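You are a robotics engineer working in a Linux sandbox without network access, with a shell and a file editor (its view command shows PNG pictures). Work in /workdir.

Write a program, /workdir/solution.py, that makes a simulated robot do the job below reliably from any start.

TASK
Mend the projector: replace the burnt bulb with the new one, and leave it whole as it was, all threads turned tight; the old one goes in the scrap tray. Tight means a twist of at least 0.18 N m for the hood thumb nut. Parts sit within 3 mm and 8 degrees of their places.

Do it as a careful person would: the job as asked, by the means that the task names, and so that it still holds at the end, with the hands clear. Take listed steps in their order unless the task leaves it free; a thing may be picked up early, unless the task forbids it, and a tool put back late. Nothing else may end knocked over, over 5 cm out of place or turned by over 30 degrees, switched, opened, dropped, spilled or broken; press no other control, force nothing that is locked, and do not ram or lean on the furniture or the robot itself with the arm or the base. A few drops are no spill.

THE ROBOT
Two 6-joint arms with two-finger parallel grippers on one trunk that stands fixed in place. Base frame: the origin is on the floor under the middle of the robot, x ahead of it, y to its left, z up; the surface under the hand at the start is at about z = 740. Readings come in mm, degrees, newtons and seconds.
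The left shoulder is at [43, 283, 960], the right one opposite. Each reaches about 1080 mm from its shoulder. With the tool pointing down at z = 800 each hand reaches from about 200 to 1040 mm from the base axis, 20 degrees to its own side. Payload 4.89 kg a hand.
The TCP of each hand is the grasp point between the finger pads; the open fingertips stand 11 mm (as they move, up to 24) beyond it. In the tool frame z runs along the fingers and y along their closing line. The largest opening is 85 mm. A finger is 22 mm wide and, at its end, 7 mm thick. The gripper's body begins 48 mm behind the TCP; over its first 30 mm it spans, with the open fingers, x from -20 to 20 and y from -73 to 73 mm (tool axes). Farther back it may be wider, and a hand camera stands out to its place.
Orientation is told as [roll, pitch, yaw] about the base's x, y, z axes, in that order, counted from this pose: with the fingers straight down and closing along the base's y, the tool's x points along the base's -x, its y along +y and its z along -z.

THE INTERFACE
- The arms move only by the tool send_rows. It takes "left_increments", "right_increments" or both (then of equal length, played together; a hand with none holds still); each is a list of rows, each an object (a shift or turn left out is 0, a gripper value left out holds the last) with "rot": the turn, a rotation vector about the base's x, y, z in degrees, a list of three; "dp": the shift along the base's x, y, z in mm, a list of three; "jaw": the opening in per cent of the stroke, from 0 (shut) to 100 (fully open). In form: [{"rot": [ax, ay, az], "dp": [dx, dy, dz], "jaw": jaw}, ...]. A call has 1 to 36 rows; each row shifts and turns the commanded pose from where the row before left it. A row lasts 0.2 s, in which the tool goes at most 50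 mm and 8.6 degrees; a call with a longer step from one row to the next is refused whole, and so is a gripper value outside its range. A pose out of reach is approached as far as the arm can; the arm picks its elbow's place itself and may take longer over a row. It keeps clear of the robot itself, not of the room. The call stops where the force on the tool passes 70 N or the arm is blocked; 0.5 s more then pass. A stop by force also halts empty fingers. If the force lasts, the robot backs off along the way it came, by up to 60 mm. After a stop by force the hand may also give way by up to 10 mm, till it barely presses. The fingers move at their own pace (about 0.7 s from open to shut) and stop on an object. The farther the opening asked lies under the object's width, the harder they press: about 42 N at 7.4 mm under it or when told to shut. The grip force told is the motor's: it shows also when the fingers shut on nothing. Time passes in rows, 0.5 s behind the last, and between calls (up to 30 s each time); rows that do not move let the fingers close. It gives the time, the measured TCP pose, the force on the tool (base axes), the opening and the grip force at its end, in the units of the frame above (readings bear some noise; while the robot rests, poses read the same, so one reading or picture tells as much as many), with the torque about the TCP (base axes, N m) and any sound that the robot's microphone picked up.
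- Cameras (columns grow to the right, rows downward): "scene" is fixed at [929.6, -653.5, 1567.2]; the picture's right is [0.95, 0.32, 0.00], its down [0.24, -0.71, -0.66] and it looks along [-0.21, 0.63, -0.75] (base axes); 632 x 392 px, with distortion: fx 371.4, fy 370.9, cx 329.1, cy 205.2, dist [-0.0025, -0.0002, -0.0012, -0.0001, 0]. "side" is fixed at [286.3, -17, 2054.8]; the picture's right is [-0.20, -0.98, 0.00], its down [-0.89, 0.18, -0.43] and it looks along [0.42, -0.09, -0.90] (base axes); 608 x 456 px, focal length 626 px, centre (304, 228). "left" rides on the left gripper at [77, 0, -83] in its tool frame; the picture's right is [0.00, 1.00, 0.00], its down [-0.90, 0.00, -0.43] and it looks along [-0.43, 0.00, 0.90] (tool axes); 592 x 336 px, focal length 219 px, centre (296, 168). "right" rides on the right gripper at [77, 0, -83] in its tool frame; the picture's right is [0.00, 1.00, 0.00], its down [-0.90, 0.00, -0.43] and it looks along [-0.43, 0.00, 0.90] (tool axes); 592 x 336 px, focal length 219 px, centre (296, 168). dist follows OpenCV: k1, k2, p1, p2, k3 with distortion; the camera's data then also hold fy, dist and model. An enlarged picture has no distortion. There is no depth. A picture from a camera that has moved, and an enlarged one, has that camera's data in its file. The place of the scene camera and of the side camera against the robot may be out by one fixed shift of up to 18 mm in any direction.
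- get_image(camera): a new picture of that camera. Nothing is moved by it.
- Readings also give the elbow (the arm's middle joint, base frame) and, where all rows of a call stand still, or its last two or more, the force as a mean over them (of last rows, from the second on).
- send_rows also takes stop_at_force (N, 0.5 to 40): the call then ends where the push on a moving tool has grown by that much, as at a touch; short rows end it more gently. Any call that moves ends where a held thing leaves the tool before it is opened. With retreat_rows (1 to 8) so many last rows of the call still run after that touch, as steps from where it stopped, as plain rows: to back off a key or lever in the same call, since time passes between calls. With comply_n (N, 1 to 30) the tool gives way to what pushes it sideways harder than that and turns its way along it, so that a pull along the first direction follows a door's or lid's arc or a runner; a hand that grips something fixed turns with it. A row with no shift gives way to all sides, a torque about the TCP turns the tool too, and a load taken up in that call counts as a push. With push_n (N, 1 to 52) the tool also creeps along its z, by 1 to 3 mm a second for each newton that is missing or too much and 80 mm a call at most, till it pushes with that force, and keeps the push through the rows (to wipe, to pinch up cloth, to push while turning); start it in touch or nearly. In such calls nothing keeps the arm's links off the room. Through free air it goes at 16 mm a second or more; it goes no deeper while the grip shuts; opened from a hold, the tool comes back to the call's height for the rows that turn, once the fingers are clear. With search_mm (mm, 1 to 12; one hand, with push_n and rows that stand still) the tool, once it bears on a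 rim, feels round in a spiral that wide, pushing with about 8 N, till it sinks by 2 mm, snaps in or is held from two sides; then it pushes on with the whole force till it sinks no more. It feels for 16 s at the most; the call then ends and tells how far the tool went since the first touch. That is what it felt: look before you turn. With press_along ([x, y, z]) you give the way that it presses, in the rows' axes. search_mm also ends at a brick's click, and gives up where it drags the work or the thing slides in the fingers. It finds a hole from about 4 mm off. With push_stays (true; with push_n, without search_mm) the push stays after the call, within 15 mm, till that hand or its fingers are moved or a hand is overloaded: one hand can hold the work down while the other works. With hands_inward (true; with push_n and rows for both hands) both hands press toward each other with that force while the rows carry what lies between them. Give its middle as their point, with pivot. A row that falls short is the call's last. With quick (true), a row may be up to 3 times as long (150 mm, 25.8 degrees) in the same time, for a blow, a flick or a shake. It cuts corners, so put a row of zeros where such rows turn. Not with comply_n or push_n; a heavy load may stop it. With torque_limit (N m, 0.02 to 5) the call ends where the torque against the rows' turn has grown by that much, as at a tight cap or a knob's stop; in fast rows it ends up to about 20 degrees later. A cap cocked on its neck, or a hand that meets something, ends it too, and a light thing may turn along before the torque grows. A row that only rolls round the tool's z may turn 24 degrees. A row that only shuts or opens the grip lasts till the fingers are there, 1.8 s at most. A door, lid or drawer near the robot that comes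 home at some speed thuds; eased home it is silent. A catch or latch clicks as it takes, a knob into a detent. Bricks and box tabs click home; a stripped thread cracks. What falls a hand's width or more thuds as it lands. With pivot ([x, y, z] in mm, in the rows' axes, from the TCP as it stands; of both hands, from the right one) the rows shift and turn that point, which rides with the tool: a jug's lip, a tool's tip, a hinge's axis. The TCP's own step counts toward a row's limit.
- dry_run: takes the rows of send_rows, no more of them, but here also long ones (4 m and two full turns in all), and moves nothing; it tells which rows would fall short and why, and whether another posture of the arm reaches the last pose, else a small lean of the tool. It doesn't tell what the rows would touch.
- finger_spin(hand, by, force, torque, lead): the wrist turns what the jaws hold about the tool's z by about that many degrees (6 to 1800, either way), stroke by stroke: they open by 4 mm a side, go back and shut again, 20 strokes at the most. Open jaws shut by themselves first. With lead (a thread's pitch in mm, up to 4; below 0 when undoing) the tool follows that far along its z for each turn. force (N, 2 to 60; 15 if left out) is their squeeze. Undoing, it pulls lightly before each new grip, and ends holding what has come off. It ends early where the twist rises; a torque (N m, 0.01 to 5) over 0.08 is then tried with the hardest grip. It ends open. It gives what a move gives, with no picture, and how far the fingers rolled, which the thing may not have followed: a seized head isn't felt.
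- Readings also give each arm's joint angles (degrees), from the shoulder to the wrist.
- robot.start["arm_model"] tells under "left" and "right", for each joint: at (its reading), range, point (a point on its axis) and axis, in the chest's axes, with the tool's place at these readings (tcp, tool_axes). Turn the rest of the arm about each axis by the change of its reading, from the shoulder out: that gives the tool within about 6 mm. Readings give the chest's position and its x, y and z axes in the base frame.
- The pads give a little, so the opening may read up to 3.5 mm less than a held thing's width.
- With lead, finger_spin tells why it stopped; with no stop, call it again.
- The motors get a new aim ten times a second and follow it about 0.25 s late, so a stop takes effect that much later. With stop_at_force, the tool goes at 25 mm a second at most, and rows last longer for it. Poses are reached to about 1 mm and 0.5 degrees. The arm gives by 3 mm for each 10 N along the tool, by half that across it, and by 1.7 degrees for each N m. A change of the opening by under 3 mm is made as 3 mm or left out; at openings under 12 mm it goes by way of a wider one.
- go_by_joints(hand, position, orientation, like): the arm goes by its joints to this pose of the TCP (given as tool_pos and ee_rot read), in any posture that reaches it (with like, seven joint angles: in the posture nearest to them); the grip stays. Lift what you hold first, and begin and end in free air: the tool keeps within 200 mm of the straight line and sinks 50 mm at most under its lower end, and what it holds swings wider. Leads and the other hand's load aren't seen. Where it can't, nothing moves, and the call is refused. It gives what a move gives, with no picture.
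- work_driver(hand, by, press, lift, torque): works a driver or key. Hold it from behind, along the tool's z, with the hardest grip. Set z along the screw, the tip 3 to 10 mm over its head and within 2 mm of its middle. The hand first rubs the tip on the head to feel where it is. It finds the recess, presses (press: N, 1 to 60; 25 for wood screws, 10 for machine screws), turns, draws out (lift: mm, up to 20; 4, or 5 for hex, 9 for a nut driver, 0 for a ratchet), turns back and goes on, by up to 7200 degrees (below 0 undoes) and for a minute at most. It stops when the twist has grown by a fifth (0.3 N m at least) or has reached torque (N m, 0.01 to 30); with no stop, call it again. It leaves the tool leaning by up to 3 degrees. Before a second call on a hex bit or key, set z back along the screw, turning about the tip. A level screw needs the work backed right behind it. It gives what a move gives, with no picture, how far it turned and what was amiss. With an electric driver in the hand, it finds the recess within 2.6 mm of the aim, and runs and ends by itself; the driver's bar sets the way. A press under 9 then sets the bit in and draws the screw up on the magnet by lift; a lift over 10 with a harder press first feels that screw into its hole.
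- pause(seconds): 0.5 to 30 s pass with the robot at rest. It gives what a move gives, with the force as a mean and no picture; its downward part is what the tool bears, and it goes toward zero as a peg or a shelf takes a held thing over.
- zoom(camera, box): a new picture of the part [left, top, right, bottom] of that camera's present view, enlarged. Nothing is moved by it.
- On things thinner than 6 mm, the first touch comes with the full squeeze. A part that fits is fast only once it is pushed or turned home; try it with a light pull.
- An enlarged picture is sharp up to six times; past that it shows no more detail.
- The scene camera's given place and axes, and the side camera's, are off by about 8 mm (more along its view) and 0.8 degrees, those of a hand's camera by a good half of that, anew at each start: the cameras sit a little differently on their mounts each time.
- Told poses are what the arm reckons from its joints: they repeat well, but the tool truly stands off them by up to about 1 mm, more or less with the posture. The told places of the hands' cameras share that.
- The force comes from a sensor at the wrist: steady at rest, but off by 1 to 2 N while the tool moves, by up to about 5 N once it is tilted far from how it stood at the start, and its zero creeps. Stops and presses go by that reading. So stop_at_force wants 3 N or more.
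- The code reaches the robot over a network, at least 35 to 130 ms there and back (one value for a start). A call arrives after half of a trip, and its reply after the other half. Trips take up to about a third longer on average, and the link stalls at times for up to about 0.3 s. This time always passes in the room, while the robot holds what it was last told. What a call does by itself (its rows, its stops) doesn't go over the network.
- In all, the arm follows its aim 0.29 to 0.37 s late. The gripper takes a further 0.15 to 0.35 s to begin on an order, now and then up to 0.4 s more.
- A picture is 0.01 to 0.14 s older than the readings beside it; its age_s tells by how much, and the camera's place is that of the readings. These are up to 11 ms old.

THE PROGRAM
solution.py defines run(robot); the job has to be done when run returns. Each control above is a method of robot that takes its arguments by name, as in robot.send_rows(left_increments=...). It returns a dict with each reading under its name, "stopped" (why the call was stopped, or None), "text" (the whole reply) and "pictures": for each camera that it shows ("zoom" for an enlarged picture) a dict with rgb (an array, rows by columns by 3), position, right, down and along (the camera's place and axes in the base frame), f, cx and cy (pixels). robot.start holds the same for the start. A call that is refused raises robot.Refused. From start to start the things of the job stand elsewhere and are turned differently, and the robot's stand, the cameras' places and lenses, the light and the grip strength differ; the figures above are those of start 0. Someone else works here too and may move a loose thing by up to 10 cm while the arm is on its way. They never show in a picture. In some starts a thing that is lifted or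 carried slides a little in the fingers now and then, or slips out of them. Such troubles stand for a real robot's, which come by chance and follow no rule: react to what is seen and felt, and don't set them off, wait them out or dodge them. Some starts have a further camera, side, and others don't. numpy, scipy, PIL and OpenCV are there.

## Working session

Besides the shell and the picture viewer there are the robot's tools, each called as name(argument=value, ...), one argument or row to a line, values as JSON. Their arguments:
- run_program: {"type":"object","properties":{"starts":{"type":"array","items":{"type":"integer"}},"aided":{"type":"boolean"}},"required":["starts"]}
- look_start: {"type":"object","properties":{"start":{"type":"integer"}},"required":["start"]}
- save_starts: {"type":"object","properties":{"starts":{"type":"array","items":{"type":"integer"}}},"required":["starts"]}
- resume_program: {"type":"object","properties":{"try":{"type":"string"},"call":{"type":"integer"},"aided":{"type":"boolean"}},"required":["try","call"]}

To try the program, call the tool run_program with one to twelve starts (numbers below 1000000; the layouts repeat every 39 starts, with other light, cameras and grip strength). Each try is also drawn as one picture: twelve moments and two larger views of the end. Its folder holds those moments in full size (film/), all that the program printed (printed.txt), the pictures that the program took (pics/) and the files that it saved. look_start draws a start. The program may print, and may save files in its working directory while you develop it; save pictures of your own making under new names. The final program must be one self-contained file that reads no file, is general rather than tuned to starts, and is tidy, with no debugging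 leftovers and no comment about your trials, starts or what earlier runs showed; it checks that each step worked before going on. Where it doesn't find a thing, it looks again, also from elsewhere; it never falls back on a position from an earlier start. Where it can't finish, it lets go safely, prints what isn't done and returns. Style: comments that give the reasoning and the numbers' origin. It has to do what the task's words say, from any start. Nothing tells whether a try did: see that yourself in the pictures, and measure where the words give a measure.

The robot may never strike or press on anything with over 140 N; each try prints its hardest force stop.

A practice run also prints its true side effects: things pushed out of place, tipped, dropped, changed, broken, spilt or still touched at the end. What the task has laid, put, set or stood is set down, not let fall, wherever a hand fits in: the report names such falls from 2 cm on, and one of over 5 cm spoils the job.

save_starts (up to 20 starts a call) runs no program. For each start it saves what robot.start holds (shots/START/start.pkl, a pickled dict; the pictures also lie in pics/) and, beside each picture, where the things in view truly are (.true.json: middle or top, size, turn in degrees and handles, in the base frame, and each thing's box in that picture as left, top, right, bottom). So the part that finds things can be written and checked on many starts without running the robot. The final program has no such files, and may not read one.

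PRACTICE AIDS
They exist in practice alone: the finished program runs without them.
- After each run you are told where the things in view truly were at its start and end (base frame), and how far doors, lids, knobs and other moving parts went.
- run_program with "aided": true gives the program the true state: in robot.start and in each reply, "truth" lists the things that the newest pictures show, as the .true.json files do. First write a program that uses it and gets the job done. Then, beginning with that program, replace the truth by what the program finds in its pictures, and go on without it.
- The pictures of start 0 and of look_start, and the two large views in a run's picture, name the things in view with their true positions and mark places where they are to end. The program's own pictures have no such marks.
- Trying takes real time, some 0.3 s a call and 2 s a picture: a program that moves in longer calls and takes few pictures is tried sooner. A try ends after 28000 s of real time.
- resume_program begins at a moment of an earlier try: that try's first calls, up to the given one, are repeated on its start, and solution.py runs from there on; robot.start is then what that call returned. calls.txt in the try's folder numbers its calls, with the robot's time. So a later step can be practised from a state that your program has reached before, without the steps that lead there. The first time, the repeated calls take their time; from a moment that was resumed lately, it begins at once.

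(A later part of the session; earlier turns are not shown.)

```bash
cd /workdir && ls -la . dev dev/src && wc -l dev/src/* && cat dev/build.sh dev/wrap.py
```

```text
.:
total 116
drwxr-xr-x  9 agent agent  4096 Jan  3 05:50 .
drwxr-xr-x 22 root  root   4096 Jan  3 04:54 ..
drwxr-xr-x  2 agent agent  4096 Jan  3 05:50 __pycache__
drwxr-xr-x  3 agent agent  4096 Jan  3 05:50 dev
drwxr-xr-x  2 agent agent  4096 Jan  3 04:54 pics
drwxr-xr-x 26 agent agent  4096 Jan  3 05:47 runs
drwxr-xr-x 22 agent agent  4096 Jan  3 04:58 shots
-rw-r--r--  1 agent agent 81194 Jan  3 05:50 solution.py
drwxr-xr-x  3 agent agent  4096 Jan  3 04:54 start0
drwxr-xr-x  2 agent agent  4096 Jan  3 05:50 tmp

dev:
total 40
drwxr-xr-x 3 agent agent 4096 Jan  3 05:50 .
drwxr-xr-x 9 agent agent 4096 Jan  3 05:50 ..
-rw-r--r-- 1 agent agent 3016 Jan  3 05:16 base0.py
-rwxr-xr-x 1 agent agent  170 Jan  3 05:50 build.sh
-rw-r--r-- 1 agent agent 1296 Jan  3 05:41 lib.py
-rw-r--r-- 1 agent agent  800 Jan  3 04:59 mont.py
drwxr-xr-x 2 agent agent 4096 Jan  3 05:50 src
-rw-r--r-- 1 agent agent 2771 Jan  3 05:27 vis0.py
-rw-r--r-- 1 agent agent 5231 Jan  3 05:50 wrap.py

dev/src:
total 100
drwxr-xr-x 2 agent agent  4096 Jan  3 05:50 .
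drwxr-xr-x 3 agent agent  4096 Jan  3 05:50 ..
-rw-r--r-- 1 agent agent   567 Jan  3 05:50 00_head.py
-rw-r--r-- 1 agent agent  8054 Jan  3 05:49 10_geometry.py
-rw-r--r-- 1 agent agent 10056 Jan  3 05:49 20_shapes.py
-rw-r--r-- 1 agent agent 11058 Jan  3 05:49 30_vision.py
-rw-r--r-- 1 agent agent  8888 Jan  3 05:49 40_arm.py
-rw-r--r-- 1 agent agent 17601 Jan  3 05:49 50_bench.py
-rw-r--r-- 1 agent agent  8237 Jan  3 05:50 60_hands.py
-rw-r--r-- 1 agent agent 11502 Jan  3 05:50 70_job.py
   10 dev/src/00_head.py
  192 dev/src/10_geometry.py
  227 dev/src/20_shapes.py
  198 dev/src/30_vision.py
  162 dev/src/40_arm.py
  310 dev/src/50_bench.py
  166 dev/src/60_hands.py
  259 dev/src/70_job.py
 1524 total
#!/bin/bash
cd /workdir; cat dev/src/[0-8]*.py > solution.py
[ "$1" = final ] || cat dev/wrap.py $1 >> solution.py
python3 -m py_compile solution.py && wc -l solution.py

# ===================== DEV WRAPPER =====================
import sys,os,pickle,time,traceback,functools
_run=run
def run(robot):
    np.set_printoptions(precision=1,suppress=True,linewidth=200)
    out=sys.stdout; log=open('log.txt','w',buffering=1); S=dict(t=0,truth={},depth=0,n=0,calls=0,job=None); REC=[]; said=[]
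    class Tee:
        def write(s,x):
            if x.strip(): log.write(f"## {S['t']:.0f} {x}\n"); said.append(f"{S['t']:.0f}:{x}")
        def flush(s): pass
    def L(*a): log.write(f"{S['t']:5.0f} "+' '*S['depth']+' '.join(map(str,a))+'\n')
    def P(T): return 'None' if T is None else f"{place(T)} tilt{angle_between(axis_of(T),Z):.0f} b{bearing(axis_of(T)) if abs(T[2,2])<.99 else bearing(T[:3,0]):.0f}"
    class R:
        start=robot.start; Refused=robot.Refused
        def __getattr__(s,n):
            def f(**k):
                r=getattr(robot,n)(**k); S['calls']+=1
                S['t']=r.get('time',S['t'])
                if r.get('truth') is not None: S['truth']=r['truth']
                if n=='send_rows':
                    a=[x for x in k if x.endswith('increments')][0]; h=a.split('_')[0]; rows=k[a]; g=lambda x:np.array(r.get(h+'_'+x))
                    L('.',S['calls'],h[0],len(rows),{x:v for x,v in k.items() if x!=a} or '',g('tool_pos'),g('ee_rot'),'F',g('wrist_force'),'Tz',g('wrist_torque')[2],'g',g('finger_gap'),(r['stopped'] or '')[:75],r.get('heard') or '')
                return r
            return f
    NAMES={'thumb nut':'hood thumb nut','hood':'lamp hood','chimney':'lamp chimney','projector':'projector body'}
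    def err(th):
        c=[t for t in S['truth'] if t['name']==NAMES.get(th.name,th.name) and 'centre' in t]
        if not c or th.name=='leaflet': return ''
        if th.pose is None: return 'true '+str([(t['centre'],t['tilt']) for t in c])
        m=th.centre() if th.name!='projector' else place(th.pose@shift((0,-62,69)))
        t=min(c,key=lambda t:norm(t['centre']-m)); return f"err {m-t['centre']} truetilt {t['tilt']}"
    def show(x):
        if isinstance(x,(Thing,Arm)): return x.name
        if isinstance(x,np.ndarray): return P(x) if x.shape==(4,4) else str(x) if x.size<5 else '[]'
        if isinstance(x,tuple): return '('+', '.join(map(show,x))+')'
        return f'{x:.2f}' if isinstance(x,float) else type(x).__name__ if isinstance(x,View) else str(x)
    def trace(cls,name,enter=True):
        f=getattr(cls,name)
        @functools.wraps(f)
        def g(self,*a,**k):
            S['job']=self if isinstance(self,Bench) else S['job']
            if enter: L('>',name,*map(show,a))
            S['depth']+=1; t0=time.process_time(); old=S.get('ctx'); S['ctx']=name
            th=[x for x in a if isinstance(x,Thing)] or [x.load for x in a if isinstance(x,Arm) and x.load]
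            if th: S['thing']=th[0].name
            try: r=f(self,*a,**k)
            finally: S['depth']-=1; S['ctx']=old
            dt=time.process_time()-t0
            if name=='plan' and r: L('<plan',a[0].name,r[0].name,f'grip{angle_between(axis_of(r[1]),-Z):.0f} ->',P(r[2]),f'cpu{dt:.1f}')
            elif not enter: L('<',name,*[x.name for x in th[:1]],show(r),*([P(th[0].pose),err(th[0])] if th else []),f'cpu{dt:.1f}')
            return r
        setattr(cls,name,g)
    for n in 'survey seek gauge take set_aside set_down mount scrap unscrew screw_on insert press_home pull_out park vantage withdraw rummage'.split():
        if hasattr(Repair,n): trace(Repair,n)
    for n in 'inspect spot measure_grip plan'.split(): trace(Repair,n,False)
    G=globals(); _loc=locate; _tm=true_mount; _vi=View.__init__
    def vi(self,picture,hand,mount,gap,white):
        _vi(self,picture,hand,mount,gap,white); self.no=S['calls']
        j=S['job']; REC.append(dict(no=self.no,jpg=cv2.imencode('.png',picture['rgb'])[1],pic={k:picture[k] for k in('f','cx','cy')},hand=hand,mount=mount,gap=gap,white=white,ctx=S.get('ctx'),thing=S.get('thing'),truth=S['truth'],poses=[t.pose for t in j.things],table=j.table,loc=[]))
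    View.__init__=vi
    def loc(sights,pose,pivot,reach,keep=3):
        f=_loc(sights,pose,pivot,reach,keep); d=inv(pivot)@f.pose@inv(pose)@pivot
        L('locate',sights[0].view.no,np.array(reach,float),'->',np.r_[place(d),rotation_between(np.eye(4),d)],f'e{f.edges:.2f} c{f.colours:.2f}')
        [r for r in REC if r['no']==sights[0].view.no][-1]['loc'].append(dict(pose=pose,pivot=pivot,reach=reach,found=tuple(f),step=sights[0].shape.step))
        return f
    def tm(v,t):
        m=_tm(v,t); L('mount',None if m is None else np.r_[place(inv(t)@m),rotation_between(np.eye(4),inv(t)@m)]); return m
    G['locate']=loc; G['true_mount']=tm
    sys.stdout=Tee()
    try:
        if 'hook' in G: hook(S,L)
        _run(R())
    except Exception:
        log.write(traceback.format_exc()); said.append(traceback.format_exc()[-700:])
    finally:
        sys.stdout=out; j=S['job']; pickle.dump(dict(rec=REC,bare=j.bare,inland=j.inland,poses=[t.pose for t in j.things],aims=[(a.name,a.aim) for a in j.arms],start={k:v for k,v in robot.start.items()}),open('data.pkl','wb')); log.close()
    print(' | '.join(said).replace('A thumb nut is turned to','T').replace('Setback: ','!').replace('The projector is mended.','OK')[-900:])
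```

```bash
cd /workdir && cat dev/src/00_head.py dev/src/10_geometry.py dev/src/20_shapes.py
```

```text
"""Mends the slide projector: the burnt bulb is replaced and laid in the scrap tray.

The order is the leaflet's.  Both thumb nuts, the hood and the glass chimney come off
and are stood on the table; the burnt bulb is pulled out and scrapped; the new one is
stood up, taken from above and pressed in till it snaps; then chimney, hood and nuts
go back, and the nuts are turned tight.

Everything is found with the two hand cameras, which are first calibrated on their own
fingers.  A part is looked at before it is gripped, in the fingers, and after it is let go.
"""
import collections

import cv2
import numpy as np
from scipy.spatial.transform import Rotation

# ------------------------------------------------------------------------------
# Geometry.  Poses are 4 x 4 matrices (or stacks of them), in mm and degrees.
# ------------------------------------------------------------------------------

X, Y, Z = np.eye(3)
inv, norm = np.linalg.inv, np.linalg.norm


def shift(offset):
    offset = np.asarray(offset, float)
    pose = np.tile(np.eye(4), offset.shape[:-1] + (1, 1))
    pose[..., :3, 3] = offset
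    return pose


def turn(axis, degrees=1.0):
    vector = np.asarray(degrees, float)[..., None] * axis
    pose = shift(0 * vector)
    matrix = Rotation.from_rotvec(vector.reshape(-1, 3), degrees=True).as_matrix()
    pose[..., :3, :3] = matrix.reshape(vector.shape + (3,))
    return pose


def put(pose, points):
    """Rows of points given in the frame `pose`, told in the frame that it stands in."""
    return points @ np.swapaxes(pose[..., :3, :3], -1, -2) + pose[..., None, :3, 3]


def place(pose):
    return pose[..., :3, 3]


def axis_of(pose):
    return pose[..., :3, 2]


def about(point, rotation):
    return shift(point) @ rotation @ shift(-np.asarray(point))


def rotation_between(start, end):
    return Rotation.from_matrix(end[:3, :3] @ start[:3, :3].T).as_rotvec(degrees=True)


def bearing(vector):
    return np.degrees(np.arctan2(vector[..., 1], vector[..., 0]))


def wrap(degrees):
    return (degrees + 180) % 360 - 180


def angle_between(a, b):
    return np.degrees(np.arctan2(norm(np.cross(a, b), axis=-1), (a * b).sum(-1)))


def swing(a, b):
    """The shortest turn that brings direction a to direction b."""
    across = np.cross(a, b)
    return turn(across / (norm(across, axis=-1, keepdims=True) + 1e-12), angle_between(a, b))


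def around(reach, step):
    """Values `step` apart that cover -reach to reach, with 0 among them."""
    count = np.ceil(reach / step)
    return step * np.arange(-count, count + 1)


def grid(*axes):
    return np.stack(np.meshgrid(*axes, indexing="ij"), -1).reshape(-1, len(axes)).astype(float)


class Shape:
    """Model of a rigid thing, for seeing it and for keeping clear of it.

    It has solids (boxes and upright cylinders), points on its sharp edges,
    points on the profile of its round walls, and spots of known colour.
    """

    def __init__(self, step):
        self.step = step  # spacing of the first grid of a search for it, mm
        self.solids = []
        self.edges = np.zeros((0, 6))  # point, tangent
        self.walls = np.zeros((0, 3))  # radius, z, slope of the outward normal
        self.spots = np.zeros((0, 4))  # point, index of the colour

    def solid(self, low, high, rounded=False):
        low, high = np.array(low, float), np.array(high, float)
        self.solids.append(((low + high) / 2, abs(high - low) / 2, rounded))

    def line(self, *corners):
        for a, b in zip(np.array(corners[:-1], float), np.array(corners[1:], float)):
            count = max(3, round(norm(b - a) / (0.6 * self.step)))
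            share = (np.arange(count)[:, None] + 0.5) / count
            tangents = np.tile((b - a) / norm(b - a), (count, 1))
            self.edges = np.vstack([self.edges, np.c_[a + share * (b - a), tangents]])

    def rectangle(self, x0, x1, y0, y1, z):
        self.line((x0, y0, z), (x1, y0, z), (x1, y1, z), (x0, y1, z), (x0, y0, z))

    def ring(self, radius, z, at=(0, 0)):
        count = max(12, round(2 * np.pi * radius / (0.6 * self.step)))
        axes = turn(Z, np.arange(count) * 360 / count)[:, :3]
        points = np.r_[at, z] + radius * axes[..., 0]
        self.edges = np.vstack([self.edges, np.c_[points, axes[..., 1]]])

    def cylinder(self, radius, low, high, colour=None):
        self.solid((-radius, -radius, low), (radius, radius, high), rounded=True)
        heights = np.arange(low + 1, high - 0.5, 0.6 * self.step)
        self.walls = np.vstack([self.walls, grid([radius], heights, [0])])
        if colour:
            self.paint_ring(colour, radius, (low + high) / 2)

    def dome(self, radius, low, high):
        """A top that is rounded off with the radius high - low."""
        slope, size = np.radians(np.arange(3, 88, 5)), high - low
        profile = np.c_[radius - size * (1 - np.cos(slope)), low + size * np.sin(slope), np.tan(slope)]
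        self.walls = np.vstack([self.walls, profile])
        inner = radius - 0.3 * size
        self.solid((-inner, -inner, low), (inner, inner, high - 0.3 * size), rounded=True)

    def paint(self, colour, points):
        index = np.full(len(points), list(COLOURS).index(colour))
        self.spots = np.vstack([self.spots, np.c_[points, index]])

    def paint_ring(self, colour, radius, z):
        self.paint(colour, z * Z + radius * turn(Z, np.arange(10) * 36)[:, :3, 0])

    def outline(self, eye):
        """Points and tangents of the edges and of the walls' contours as seen from eye."""
        radius, z, slope = np.tile(self.walls, (2, 1)).T
        # A wall's contour lies where its normal is square to the line of sight.
        cos = (radius - slope * (eye[..., 2] - z)) / (norm(eye[..., :2], axis=-1) + 1e-6)
        angle = np.radians(bearing(eye)) + np.repeat([1, -1], len(self.walls)) * np.arccos(cos.clip(-1, 1))
        c, s = np.cos(angle), np.sin(angle)
        contour = np.stack([radius * c, radius * s, z + 0 * c], -1)
        tangents = np.cross(np.stack([c, s, slope + 0 * c], -1), eye - contour)
        tangents /= norm(tangents, axis=-1, keepdims=True) + 1e-9
        edges = np.broadcast_to(self.edges, eye.shape[:-2] + self.edges.shape)
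        points = np.concatenate([edges[..., :3], contour], -2)
        real = np.concatenate([np.ones(edges.shape[:-1], bool), abs(cos) < 1], -1)
        return points, np.concatenate([edges[..., 3:], tangents], -2), real & ~self.hides(points, eye)

    def hides(self, points, eye, grown=-0.1):
        """Which points have a solid between them and the eye; shrunk, so that its own skin shows."""
        sight = eye - points + 1e-9
        hidden = np.zeros(sight.shape[:-1], bool)
        for middle, half, rounded in self.solids:
            start, half = points - middle, half + grown
            a, b = (-half - start) / sight, (half - start) / sight
            near, far = np.minimum(a, b), np.maximum(a, b)
            enter = np.maximum(np.maximum(near[..., 0], near[..., 1]), near[..., 2].clip(min=0))
            leave = np.minimum(np.minimum(far[..., 0], far[..., 1]), far[..., 2].clip(max=1))
            hit = enter < leave
            if rounded:
                start, way = start[..., :2], sight[..., :2]
                nearest = np.clip(-(start * way).sum(-1) / (way * way).sum(-1), enter, leave)
                hit &= norm(start + nearest[..., None] * way, axis=-1) < half[0]
            hidden |= hit
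        return hidden

    def distance(self, points):
        """How far each point is from the nearest solid (0 inside one)."""
        least = np.full(points.shape[:-1], np.inf)
        for middle, half, rounded in self.solids:
            out = abs(points - middle)
            if rounded:
                out[..., 0], out[..., 1] = norm(out[..., :2], axis=-1), 0
            least = np.minimum(least, norm((out - half).clip(min=0), axis=-1))
        return least

    def spacing(self):
        """Steps of a search: three shifts, and three turns that move its ends about as far."""
        return np.repeat([self.step, np.degrees(2 * self.step / np.ptp(self.edges[:, :3], axis=0).max())], 3)

    def skin(self, step):
        """Points all over the solids, at most about `step` apart."""
        points = []
        for middle, half, rounded in self.solids:
            cube = grid(*[np.linspace(-1, 1, 2 * int(np.ceil(h / step)) + 1) for h in half])
            cube = cube[abs(cube).max(1) == 1]
            if rounded:
                cube[:, :2] /= norm(cube[:, :2], axis=1, keepdims=True).clip(min=1)
            points.append(middle + half * cube)
        return np.vstack(points)


# ------------------------------------------------------------------------------
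# What the things look like.  Sizes were measured on the parts in close pictures.
# Each thing's z is its axis, counted from its foot.
# ------------------------------------------------------------------------------

def ramp(value, none, full):
    return np.clip((value - none) / (full - none), 0, 1)


# Each camera's colours are scaled so that the table comes out as WOOD.  How well a pixel then
# suits a colour is judged from its brightness, log(red / blue) and log(red / green).
WOOD = np.array([146.0, 123.0, 72.0])
COLOURS = {
    "wood": lambda light, warm, red: ramp(abs(warm - 0.75), 0.2, 0.12) * ramp(abs(red - 0.17), 0.12, 0.07),
    "brass": lambda light, warm, red: ramp(warm, 0.84, 1.0) * ramp(red, 0.6, 0.45),
    "red": lambda light, warm, red: ramp(red, 0.4, 0.6) * ramp(warm - red, 0.7, 0.45),
    "blue": lambda light, warm, red: ramp(warm, 0.05, -0.35),
    "slate": lambda light, warm, red: ramp(warm, 0.3, 0.05) * ramp(light, 150, 125),
    "black": lambda light, warm, red: ramp(light, 95, 65) * ramp(warm, 0.7, 0.45),
    "white": lambda light, warm, red: ramp(light, 70, 100) * ramp(abs(warm), 0.55, 0.4),
    "grey": lambda light, warm, red: ramp(abs(warm), 0.66, 0.56),  # glass on wood, too
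}


def colour_maps(rgb):
    r, g, b = np.moveaxis(np.log(rgb), -1, 0)
    return np.array([suits(rgb.mean(2), r - b, r - g) for suits in COLOURS.values()])


# The projector's own frame: on the table under the socket, the lens towards -y.
DECK, HOOD_FOOT, HOOD_PLATE, STUD_TIP = 32, 33, 127, 139
STUDS = np.array([(-24, -54), (24, 54)])
TRAY_FLOOR = 4


def projector_shape():
    shape = Shape(10)
    shape.solid((-60, -207.5, 10), (60, 83, 27.3))  # the base, up to its rounded edge
    shape.solid((-55, -202, 0), (55, 78, DECK))
    shape.solid((-34, -149, DECK), (34, -88, 112))  # lens board and bellows
    shape.solid((-22, -202, 56), (22, -149, 100))  # lens
    shape.solid((-69, -88, 55), (69, -80, 104))  # slide carrier
    shape.line((-34, -149, 45), (-34, -149, 112), (34, -149, 112), (34, -149, 45))
    for z in (10, 27.3):
        shape.rectangle(-60, 60, -207.5, 83, z)
    for side, (x, y) in zip((-1, 1), STUDS):
        shape.solid((-41, 71 * side, DECK), (41, 76 * side, 124))  # end wall of the lamp house
        shape.solid((x - 3, y - 3, DECK), (x + 3, y + 3, STUD_TIP), rounded=True)
        shape.line((69 * side, -88, 55), (69 * side, -88, 104), (45 * side, -88, 104))
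    shape.paint("slate", grid([-53, 53], np.linspace(-195, 70, 8), [DECK]))
    shape.paint("black", grid([-25, 0, 25], [-130, -115, -100], [112]))
    shape.paint("grey", grid([0], [-195, -165], [100]))
    return shape


def socket_shape():
    shape = Shape(3)
    shape.cylinder(17.5, 0, 9.2)
    shape.ring(17.5, 9.2)
    shape.ring(9.5, 9.2)
    shape.paint_ring("white", 15, 9.2)
    return shape


def stud_shape():
    """The bright threaded end of a stud; z counts from the hood's plate, as a tight nut's does."""
    shape = Shape(1.2)
    shape.cylinder(3.0, 1, 10.5, "white")
    shape.ring(2.0, 12.2)
    shape.paint_ring("white", 1.2, 12.2)
    return shape


def nut_shape():
    shape = Shape(3)
    shape.cylinder(12.95, 7.2, 17, "brass")
    shape.solid((-8, -8, 0), (8, 8, 7.2), rounded=True)
    for radius, z in ((12.95, 17), (12.95, 7.2), (3.3, 17), (8, 0), (3.3, 0)):
        shape.ring(radius, z)
    for radius, z in ((9, 17), (10.5, 7.2), (5.5, 0)):
        shape.paint_ring("brass", radius, z)
    return shape


def hood_shape():
    shape = Shape(8)
    shape.solid((-47, -78, 91), (47, 78, 93.7))
    shape.solid((-18, -18, 93.7), (18, 18, 112.5))  # the vent, which serves as the handle
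    shape.rectangle(-47, 47, -78.2, 78.2, 93.7)
    shape.rectangle(-17.9, 17.9, -17.9, 17.9, 112.5)
    for side, stud in zip((-1, 1), STUDS):
        shape.solid((44 * side, -78, 0), (47 * side, 78, 93.7))
        shape.line((47 * side, 78.2, 93.7), (47 * side, 78.2, 0), (47 * side, -78.2, 0), (47 * side, -78.2, 93.7))
        shape.ring(3.9, 93.7, stud)
        shape.paint("slate", grid([36 * side], [-68, -34, 0, 34, 68], [93.7]))
        shape.paint("grey", grid([47 * side], [-66, 0, 66], [12, 82]))
    shape.paint("black", grid([-9, 9], [-9, 9], [112.5]))
    return shape


def chimney_shape():
    shape = Shape(5)
    shape.cylinder(21.6, 0, 75.3, "grey")
    shape.cylinder(21.75, 75.3, 79, "black")
    for radius, z in ((21.6, 0), (21.75, 75.3), (21.75, 79)):
        shape.ring(radius, z)
    shape.paint_ring("black", 16, 79)
    return shape


def bulb_shape(glass, cap):
    shape = Shape(4)
    shape.cylinder(8.5, 1.5, 10.6, "brass")
    shape.cylinder(12.3, 10.6, 20.2, "brass")
    shape.cylinder(12.5, 20.2, 39, glass)
    shape.cylinder(12.5, 39, 58.2, glass)
    shape.dome(12.5, 58.2, 68.3)
    for radius, z in ((7.4, 0.3), (12.3, 10.6), (12.5, 20.2), (12.5, 58.2)):
        shape.ring(radius, z)
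    shape.paint_ring(cap, 11.5, 62)
    shape.paint_ring(cap, 6, 66)
    return shape


def tray_shape():
    shape = Shape(8)
    for side in (-1, 1):
        shape.solid((61 * side, -53.5, 0), (64 * side, 53.5, 26))
        shape.solid((-64, 51 * side, 0), (64, 53.5 * side, 26))
    shape.solid((-64, -53.5, 0), (64, 53.5, TRAY_FLOOR))
    shape.rectangle(-64, 64, -53.5, 53.5, 26)
    shape.paint("red", grid([-54, -18, 18, 54], [-44, 0, 44], [22]))
    return shape


def leaflet_shape():
    """An A3 sheet; its stand is behind it, on +x."""
    shape = Shape(16)
    shape.solid((0, -211, 0), (60, 211, 297))
    shape.line((0, -211, 0), (0, 211, 0), (0, 211, 297), (0, -211, 297), (0, -211, 0))
    shape.paint("white", grid([0], [-202, 202], np.linspace(10, 285, 8)))
    shape.paint("grey", grid([0], np.linspace(-170, 170, 6), [12, 140, 280]))
    return shape


def fingertip(gap):
    """How far the fingertips stand beyond the TCP: the pads swing on links 57 mm long."""
    return np.sqrt(57.15 ** 2 - (gap / 2 - 5.5) ** 2) - 32.85


def finger_shape(gap):
    """The edges of both fingers, in the tool's frame."""
    shape, tip = Shape(2), fingertip(gap)
    for side in (-1, 1):
        def at(x, outward, back):
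            return x, side * (gap / 2 + outward), tip - back

        shape.line(at(11, 1.6, 9), at(11, 1.6, 36.4))
        shape.line(at(11, 6.62, 9), at(11, 6.62, 36.4))
        shape.line(at(-11, 0.07, 9), at(-11, 0.07, 30))
        for _ in range(2):  # the short cross edges alone tell the distance, so they count twice
            shape.line(at(11, 2, 37.43), at(11, 6.6, 37.43))
            shape.line(at(9.5, 1, 1.19), at(9.5, 6, 1.19))
        shape.paint("grey", [at(x, out, back) for x, out in ((11, 1), (11, 5.5), (-4, 0)) for back in (5, 20, 35)])
    return shape


def gripper_blocks(gap):
    """Corners of convex blocks that cover what the hand's own camera sees of the gripper."""
    y, tip = gap / 2, fingertip(gap)
    pad = grid([-11, 11], [y, y + 7], [tip - 38, tip])
    back = grid([-8, 8], [y + 7, y + 14], [tip - 45, tip - 5])
    inner = np.vstack([grid([-17, 17], [y + 1, y + 12], [tip - 42]), grid([-19, 19], [y / 2 + 6, y / 2 + 19], [-45])])
    outer = np.vstack([grid([-13, 13], [y + 12, y + 28], [tip - 46]), grid([-13, 13], [y / 2 + 15, y / 2 + 40], [-45])])
    palm = grid([-20, 20], [0, 20], [-47])
    return [block * [1, side, 1] for block in (pad, back, inner, outer, palm) for side in (-1, 1)]


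def gripper_balls(gap):
    """Balls (x, y, z, radius) in the tool's frame that enclose the hand."""
    y, tip = gap / 2, fingertip(max(gap - 10, 0))  # the tips move outward as the fingers shut
    side = np.vstack([grid([-7, 0, 7], [y + 3.5], tip - np.array([4, 14, 24, 34]), [4]),
                      grid([-4, 4], [y + 9], tip - np.array([11, 22, 33]), [5]),
                      grid([-6, 6], [y + 12], [tip - 50], [13]),
                      grid([-4, 4], [y / 2 + 14, y / 2 + 34], [-48], [16]),
                      grid([0], [10, y / 2 + 32], [-69], [21])])
    body = [(0, 0, -108, 42), (0, 0, -150, 46), (0, 0, -195, 48), (0, 0, -242, 60), (-50, 0, -145, 25)]
    camera = [(85, 0, -100, 32), (55, 0, -132, 25)]
    return np.vstack([side, side * [1, -1, 1, 1], body, camera])


DOWN = np.diag([-1.0, 1.0, -1.0, 1.0])  # the tool with its fingers straight down


class Thing:
    """A thing on the table: its model, how it may be held, and where it is believed to be.

    tilts: the angles of its axis from upright at which it can lie on a flat top.
    girth: its size across the axis; width: the same where the fingers take it.
    grips: (angle of the tool from the axis, height on the axis, how far the tips go past that point).
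    spins: into how many turns about its axis that look alike a full turn is split.
    seat, lift: its pose on the projector, and how far it must rise to be clear of that.
    """

    def __init__(self, name, shape, height, girth=0, tilts=(0,), width=0, grips=(), spins=24, seat=None, lift=0):
        self.name, self.shape, self.width, self.lift = name, shape, width or girth, lift
        self.pose = self.lost_at = None
        self.seat = None if seat is None else shift(seat)
        self.middle = shift(height / 2 * Z)
        self.skin = shape.skin(2 * shape.step)
        self.radius = norm(self.skin - place(self.middle), axis=1).max()
        self.round = spins > 2
        self.spins = turn(Z, np.arange(spins) * 360 / spins)
        self.rests = [shift(abs(axis_of(turn(Y, tilt))) @ (girth / 2, 0, height / 2) * Z)
                      @ turn(Y, tilt) @ inv(self.middle) for tilt in tilts]
        self.grips = np.array([turn(Z, side) @ shift(level * Z) @ turn(Y, angle) @ DOWN
                               @ shift((past - fingertip(self.width)) * Z)
                               for lean, level, past in grips for angle in {lean, -lean}
                               for side in range(0, 360, 15 if self.round else 90)])

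    def centre(self):
        return place(self.pose @ self.middle)

    def tilt(self):
        return angle_between(axis_of(self.pose), Z)
```

```bash
cd /workdir && cat dev/src/30_vision.py dev/src/40_arm.py
```

```text
# ------------------------------------------------------------------------------
# Seeing.  A shape is first sought on a grid of poses, by its colours and edges,
# and then fitted to the picture's edges to a fraction of a pixel.
# ------------------------------------------------------------------------------

WAYS, LEVELS = 8, 5  # directions of edges told apart; halvings of the picture
FAINT = 0.008  # least step of sqrt(brightness) per pixel that is an edge: twice the wood's grain


class View:
    """A picture of a hand camera, with the poses of that hand and of the camera."""

    def __init__(self, picture, hand, mount, gap, white):
        self.hand, self.gap, self.camera = hand, gap, hand @ mount
        self.focal = picture["f"]
        self.centre = np.array([picture["cx"], picture["cy"]]) - 0.5  # told from the pixel's corner
        self.rgb = cv2.GaussianBlur(picture["rgb"].astype("f4"), (0, 0), 1.0) + 2
        self.tones = np.sqrt(self.rgb / 255)  # edges between dark faces count, too
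        self.colours = colour_maps(self.rgb / white)
        self.edge_maps = None
        covered = np.zeros(self.rgb.shape[:2], np.uint8)
        for corners in gripper_blocks(gap):
            pixels = self.project(put(hand, corners))[0].clip(-9000, 9000)
            cv2.fillConvexPoly(covered, cv2.convexHull(pixels.astype(np.int32)), 1)
        self.covered = cv2.dilate(covered, np.ones((7, 7))) > 0

    def project(self, points):
        local = (points - place(self.camera)) @ self.camera[:3, :3]
        depth = local[..., 2].clip(min=1)
        return self.centre + self.focal * local[..., :2] / depth[..., None], depth

    def pixels(self, points):
        """Row and column of each point, and whether it shows past the gripper."""
        u, v = np.moveaxis(np.rint(self.project(points)[0]).astype(int), -1, 0)
        row, column = v.clip(2, self.rgb.shape[0] - 3), u.clip(2, self.rgb.shape[1] - 3)
        between_pads = abs((points - place(self.hand)) @ self.hand[:3, 1]) < self.gap / 2 - 0.5
        return row, column, (row == v) & (column == u) & (between_pads | ~self.covered[row, column])

    def normals(self, points, tangents):
        at, depth = self.project(points)
        along = self.project(points + 0.1 * tangents)[0] - at
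        return at, along[..., ::-1] * [-1, 1] / (norm(along, axis=-1, keepdims=True) + 1e-9), depth

    def edges(self):
        """For each level, direction and pixel: how surely such an edge runs within 1.5 x 2^level pixels."""
        if self.edge_maps is None:
            self.edge_maps = np.zeros((LEVELS, WAYS) + self.covered.shape, np.uint8)
            for level in range(LEVELS):
                small = cv2.resize(self.tones, None, fx=0.5 ** level, fy=0.5 ** level, interpolation=cv2.INTER_AREA)
                gx, gy = cv2.Sobel(small, -1, 1, 0) / 8, cv2.Sobel(small, -1, 0, 1) / 8
                xx, xy, yy = (gx * gx).sum(2), (gx * gy).sum(2), (gy * gy).sum(2) + 1e-12
                for way in range(WAYS):
                    c, s = float(np.cos(way * np.pi / WAYS)), float(np.sin(way * np.pi / WAYS))
                    share = (c * c * xx + 2 * c * s * xy + s * s * yy) / (xx + yy)
                    sure = 255 * np.square(np.square(share)) * (xx + yy) / (xx + yy + 2 * FAINT ** 2)
                    sure = cv2.dilate(sure.astype(np.uint8), np.ones((3, 3)))
                    self.edge_maps[level, way] = cv2.resize(sure, self.covered.shape[::-1])
        return self.edge_maps

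    def snap(self, at, normals, reach):
        """Distance in pixels along each normal to the best edge nearby; nan where there is none."""
        steps = around(reach + 2, 1.0)
        profile = 0
        for aside in (-1.5, 0, 1.5):
            where = (at + aside * normals[:, ::-1] * [1, -1])[:, None] + steps[:, None] * normals[:, None]
            profile += cv2.remap(self.tones, where.astype("f4"), None, cv2.INTER_LINEAR,
                                 borderMode=cv2.BORDER_REPLICATE) / 3
        slope = norm(profile[:, 2:] - profile[:, :-2], axis=2) / 2
        before, here, after, steps = slope[:, :-2], slope[:, 1:-1], slope[:, 2:], steps[2:-2]
        peaks = (here > before) & (here >= after) & (here > FAINT)
        best = (peaks * np.sqrt(here) * np.exp(-(steps / reach) ** 2)).argmax(1)
        tops = steps + 0.5 * (before - after) / np.minimum(before - 2 * here + after, -1e-9)
        return np.where(peaks.any(1), tops[np.arange(len(at)), best], np.nan)


class Sight:
    """One shape in one view; `others` are the (shape, pose) of things that may hide it."""

    def __init__(self, view, shape, others=()):
        self.view, self.shape, self.others = view, shape, others
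        self.eye = place(view.camera)[None]

    def showing(self, points):
        row, column, shown = self.view.pixels(points)
        for shape, pose in self.others:
            shown &= ~shape.hides(put(inv(pose), points), put(inv(pose), self.eye), grown=-0.9)
        return row, column, shown

    def outline(self, poses):
        points, tangents, facing = self.shape.outline(put(inv(poses), self.eye))
        return put(poses, points), put(poses, tangents) - place(poses)[..., None, :], facing

    @staticmethod
    def mean(values, shown, facing):
        """Mean over what shows; it is marked down where that is under half of the thing."""
        shown = shown & facing
        return (values * shown).sum(-1) / np.maximum(shown.sum(-1), 0.5 * facing.sum(-1) + 1e-9)

    def quick_score(self, poses):
        """The colours alone, with no heed to what is hidden: a cheap first sieve."""
        row, column, _ = self.view.pixels(put(poses, self.shape.spots[:, :3]))
        return self.view.colours[self.shape.spots[:, 3].astype(int), row, column].mean(-1)

    def colour_score(self, poses):
        spots, colour = self.shape.spots[:, :3], self.shape.spots[:, 3].astype(int)
        row, column, shown = self.showing(put(poses, spots))
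        facing = ~self.shape.hides(spots, put(inv(poses), self.eye))
        return self.mean(self.view.colours[colour, row, column], shown, facing)

    def edge_score(self, poses, step):
        points, tangents, facing = self.outline(poses)
        row, column, shown = self.showing(points)
        _, normals, depth = self.view.normals(points, tangents)
        way = np.rint(bearing(normals) * WAYS / 180).astype(int) % WAYS
        level = np.rint(np.log2(step * self.view.focal / depth / 2.5)).clip(0, LEVELS - 1).astype(int)
        return self.mean(self.view.edges()[level, way, row, column] / 255, shown, facing)

    def matches(self, pose, reach):
        """Outline points that show (own frame), the edges found for them, their normals, the share found."""
        points, tangents, facing = self.outline(pose)
        shown = facing & self.showing(points)[2]
        at, normals, depth = self.view.normals(points, tangents)
        scale = self.view.focal / np.median(depth)
        off = self.view.snap(at, normals, np.clip(reach * scale, 2, 40))
        good = shown & np.isfinite(off)
        share = self.mean(abs(off) < max(1.0, 0.4 * scale), shown, facing)  # models are true to 0.4 mm
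        return put(inv(pose), points[good]), (at + off[:, None] * normals)[good], normals[good], share


def search(sights, poses_of, values, spacing, keep):
    """The best few distinct poses_of(values), each refined between the rows of values, and their scores."""
    def scores(rate):
        return np.concatenate([np.mean([rate(sight, poses_of(part)) for sight in sights], 0)
                               for part in np.array_split(values, len(values) // 500 + 1)])

    def both(sight, poses):
        return sight.edge_score(poses, step) + 0.7 * sight.colour_score(poses)

    step, apart = sights[0].shape.step, 2.1 * spacing + 1e-6
    if len(values) > 1000:
        values = values[np.argsort(-scores(Sight.quick_score))[:1000]]
    for count in (4 * keep, 2 * keep, keep, keep):
        ranked, best = np.c_[values, scores(both)], []
        while len(ranked) and len(best) < count:
            best.append(ranked[ranked[:, -1].argmax()])
            ranked = ranked[(abs(ranked - best[-1])[:, :-1] > apart).any(1)]
        best, step, spacing = np.array(best), step / 2, spacing / 2
        values = np.vstack(best[:, None, :-1] + grid(*[around(s, s) if s else [0] for s in spacing]))
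    return poses_of(best[:, :-1]), best[:, -1]


Found = collections.namedtuple("Found", "pose edges colours")  # with the shares of both that agree


def fit(sights, pose, pivot, leeway):
    """Fits a pose to the edges.  It may shift along and turn about the axes of pivot by about leeway."""
    start, stiffness, change = inv(pivot) @ pose, (np.array(leeway) + 1e-4) ** -2, np.zeros(6)

    def moved(by):
        return pivot @ shift(by[..., :3]) @ turn(by[..., 3:]) @ start

    for reach in sights[0].shape.step * np.array([0.25, 0.12, 0.05, 0.03]):
        matches = [sight.matches(moved(change), reach) for sight in sights]
        for _ in range(3):
            trials = moved(change + 1e-3 * np.vstack([np.zeros(6), np.eye(6)]))
            misses = np.hstack([((sight.view.project(put(trials, own))[0] - found) * normals).sum(-1)
                                for sight, (own, found, normals, _) in zip(sights, matches)])
            slopes = (misses[1:] - misses[0]) / 1e-3
            weighted = slopes / (1 + (misses[0] / 0.7) ** 2)  # an edge a pixel off is likely another one
            change -= np.linalg.solve(weighted @ slopes.T + np.diag(stiffness),
                                      weighted @ misses[0] + change * stiffness)
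    pose = moved(change)
    return Found(pose, np.mean([sight.matches(pose, 0.4)[3] for sight in sights]),
                 np.mean([sight.colour_score(pose) for sight in sights]))


def locate(sights, pose, pivot, reach, keep=3):
    """The best fit within reach of a pose: three shifts along and three turns about the axes of pivot."""
    spacing = sights[0].shape.spacing()
    spacing *= np.array(reach) > spacing / 2
    values = grid(*[around(r, s) if s else [0] for r, s in zip(reach, spacing)])
    start = inv(pivot) @ pose
    guesses, _ = search(sights, lambda by: pivot @ shift(by[:, :3]) @ turn(by[:, 3:]) @ start, values, spacing, keep)
    return max((fit(sights, guess, guess @ inv(start), reach) for guess in guesses),
               key=lambda found: found.edges + 0.5 * found.colours)


def true_mount(views, told):
    """The camera's pose on the hand, from views (in the tool's frame) of its own fingers; None if unsure."""
    for view in views:
        view.covered[:] = False
    sights = [Sight(view, finger_shape(view.gap)) for view in views]
    # A mount is out by some 5 mm, and by more along the view, which is nearly the tool's z.
    guesses, _ = search(sights, shift, grid(around(13, 1.5), around(9, 1.5), around(21, 1.5)), np.full(3, 1.5), 8)
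    found = max((fit(sights, pose, told, (5, 5, 8, 0.4, 0.4, 0.4)) for pose in guesses), key=lambda f: f.edges)
    return inv(found.pose) @ told if found.edges > 0.85 else None


# ------------------------------------------------------------------------------
# One arm: its reach, its moves and its camera.
# ------------------------------------------------------------------------------

class Setback(Exception):
    """Something did not go as meant; the step can be taken up again."""


# Lengths from robot.start["arm_model"]: TCP to wrist, the wrist's offsets along and across the arm.
TOOL_LENGTH, WRIST_AHEAD, WRIST_ASIDE, FOREARM_ASIDE = 242, 100, 134, 127
STRETCH = 813  # upper arm and forearm are 425 + 392 mm; they are never quite straightened
ROLL = 166  # the last joint ends at 175 degrees either way
SQUEEZE = 9  # the grip has its full force from 7.4 mm under a thing's width
PLAY = 10  # the jaws open this much wider than the thing between them


class Arm:
    def __init__(self, robot, name):
        self.robot, self.name = robot, name
        self.base = np.add(robot.start["chest position"], robot.start["arm_model"][name]["point"][0])
        self.side = np.sign(self.base[1])
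        self.read(robot.start)
        self.aim = self.pose  # the commanded pose, on which the rows build
        self.load = self.grip = None  # the thing held, and the tool's pose in that thing's frame
        picture, camera = robot.start["pictures"][name], np.eye(4)
        camera[:3] = np.transpose([picture[key] for key in ("right", "down", "along", "position")])
        camera[:3, :3] = Rotation.from_matrix(camera[:3, :3]).as_matrix()
        self.mount = self.told_mount = inv(self.pose) @ camera
        self.focal, self.frame = picture["f"], np.array(picture["rgb"].shape[1::-1])
        self.white = np.ones(3, "f4")

    def read(self, reply):
        def own(key):
            return reply.get(self.name + "_" + key)

        roll, pitch, yaw = own("ee_rot")
        self.pose = shift(own("tool_pos")) @ turn(Z, yaw) @ turn(Y, pitch) @ turn(X, roll) @ DOWN
        self.gap = own("finger_gap")
        self.force = np.array(own("wrist_force") if own("mean force") is None else own("mean force"))
        self.torque = np.array(own("wrist_torque"))
        self.stopped, self.heard = reply.get("stopped") or "", str(reply.get("heard"))

    # -- reach

    def posture(self, poses):
        """Heading of the arm, angle of its last joint, the two wrist housings, and the reach to spare."""
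        wrist = place(poses) - TOOL_LENGTH * axis_of(poses) - self.base
        heading = bearing(wrist) + self.side * np.degrees(
            np.arcsin(WRIST_ASIDE / norm(wrist[..., :2], axis=-1).clip(min=WRIST_ASIDE)))
        across = turn(Z, heading)[..., :3, 1]
        ahead = np.cross(axis_of(poses), across)
        bend = norm(ahead, axis=-1)  # 0 where the wrist's joints line up and would flip
        ahead /= bend[..., None] + 1e-9
        roll = np.degrees(np.arctan2(-(ahead * poses[..., :3, 1]).sum(-1), -(ahead * poses[..., :3, 0]).sum(-1)))
        joint = wrist - WRIST_AHEAD * ahead
        stretch = norm(joint + self.side * WRIST_ASIDE * across, axis=-1)
        housings = self.base + np.stack([joint, joint + self.side * FOREARM_ASIDE * across], -2)
        sound = (abs(roll) < ROLL) & (bend > 0.55) & (stretch > 230)
        return heading, roll, housings, np.where(sound, STRETCH - stretch, -100)

    def spare(self, poses):
        return self.posture(poses)[3]

    def drawn_in(self, pose):
        """The pose, brought towards the arm's base as far as it takes to reach it."""
        poses = shift(np.arange(0, 600, 10)[:, None] * turn(Z, bearing(self.base - place(pose)))[:3, 0]) @ pose
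        return poses[np.argmax(self.spare(poses) > 0)]

    def path(self, start, end, step):
        """Poses a row apart on the straight way; the hand turns the way round that its last joint allows."""
        ends = np.array([start, end])
        leans = swing(-Z, axis_of(ends))
        yaws = bearing(-(inv(leans) @ ends)[:, :3, 0])
        leans = Rotation.from_matrix(leans[:, :3, :3]).as_rotvec(degrees=True)
        heading, roll = self.posture(ends)[:2]
        yaws = heading + roll + wrap(yaws - heading - roll)
        a, b = np.c_[place(ends), leans, yaws]
        count = int(np.ceil(max(norm((b - a)[:3]) / step, (norm((b - a)[3:6]) + abs(b - a)[6]) / 8.3, 1)))
        between = np.linspace(a, b, count + 1)[1:]
        return shift(between[:, :3]) @ turn(between[:, 3:6]) @ turn(Z, between[:, 6]) @ DOWN

    # -- moves

    def follow(self, poses=(), gap=None, still=2, **stops):
        """Sets the jaws, then goes through the poses; True if one of the given stops ended the move.

        The still rows at the end let the arm settle and give a mean of the force.
        """
        poses = [self.aim, *poses]
        rows = [] if gap is None else [{"jaw": float(np.clip(gap / 0.85, 0, 100))}]
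        rows += [{"dp": (place(b) - place(a)).tolist(), "rot": rotation_between(a, b).tolist()}
                 for a, b in zip(poses, poses[1:])] + [{}] * still
        for part in np.array_split(rows, (len(rows) + 35) // 36):
            self.read(self.robot.send_rows(**{self.name + "_increments": list(part)}, **stops))
            if self.stopped:
                break
        # A reading is up to 1 mm off the commanded pose, so it only nudges the reckoning of it,
        # except where the robot has taken the measured pose as its new command.
        miss, twist = place(self.pose) - place(poses[-1]), rotation_between(poses[-1], self.pose)
        pressed = norm(self.force) > 6
        astray = not pressed and (norm(miss) > 4 or norm(twist) > 3)
        trust = 1 if self.stopped or astray or "push_n" in stops else 0 if pressed else 0.25
        self.aim = shift(trust * miss) @ about(place(poses[-1]), turn(trust * twist)) @ poses[-1]
        if self.load and ("left the tool" in self.stopped or self.gap < self.load.width - SQUEEZE + 2):
            thing, self.load = self.load, None
            thing.pose, thing.lost_at = None, place(self.pose)
            self.read(self.robot.pause(seconds=3))  # it may roll for a while
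            raise Setback(f"the {thing.name} slipped out of the fingers")
        if self.load:
            self.load.pose = self.pose @ inv(self.grip)
        if self.stopped and not stops:
            raise Setback(f"the {self.name} arm met something")
        return bool(self.stopped)

    def move(self, pose, step=40, **options):
        return self.follow(self.path(self.aim, pose, step), **options)

    def rise(self, by, step=10, **options):
        return self.move(shift(by * Z) @ self.aim, step, **options)

    def spin(self, point, degrees, rise=0.0, pace=23.0, **options):
        """Turns the hand about the upright line through a point; only a plain roll may go fast."""
        if angle_between(axis_of(self.aim), -Z) > 3 or norm((place(self.aim) - point)[:2]) > 2:
            pace = min(pace, 8.3)
        share = np.linspace(0, 1, int(abs(degrees) // pace) + 2)[1:]
        return self.follow(shift(rise * share[:, None] * Z) @ about(point, turn(Z, degrees * share)) @ self.aim,
                           **options)

    # -- pictures

    def picture(self, points=None, margin=0):
        """The whole picture, or an enlarged one of points (tool's frame) with a margin in mm round them."""
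        if points is not None:
            local = put(inv(self.mount), points)
            scale = self.focal / local[:, 2:].clip(min=20)
            low, high = ((local[:, :2] - margin) * scale).min(0), ((local[:, :2] + margin) * scale).max(0)
            size = self.frame * np.clip(((high - low) / self.frame).max(), 1 / 6, 1)  # sharp up to six times
            if size[0] < 0.9 * self.frame[0]:
                corner = np.clip((self.frame + low + high - size) / 2, 0, self.frame - size).astype(int)
                box = np.r_[corner, corner + size.astype(int)].tolist()
                return self.robot.zoom(camera=self.name, box=box)["pictures"]["zoom"]
        return self.robot.get_image(camera=self.name)["pictures"][self.name]

    def view(self, points=None, margin=0):
        picture = self.picture(None if points is None else put(inv(self.pose), points), margin)
        return View(picture, self.pose, self.mount, self.gap, self.white)

    def calibrate(self):
        """Finds how the camera truly sits, from the fingers at three openings; True if that worked."""
        views = []
        for gap, sides in ((45, [(-1, 1)]), (10, [(-1, 1)]), (85, [(-1,), (1,)])):
            self.follow(gap=gap)
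            edges = finger_shape(self.gap).edges[:, :3]
            for side in sides:
                picture = self.picture(edges[np.isin(np.sign(edges[:, 1]), side)], 4 if views else 14)
                views.append(View(picture, np.eye(4), self.told_mount, self.gap, self.white))
            mount = true_mount(views, self.told_mount)
            if mount is not None:
                self.mount = mount
        return mount is not None
```

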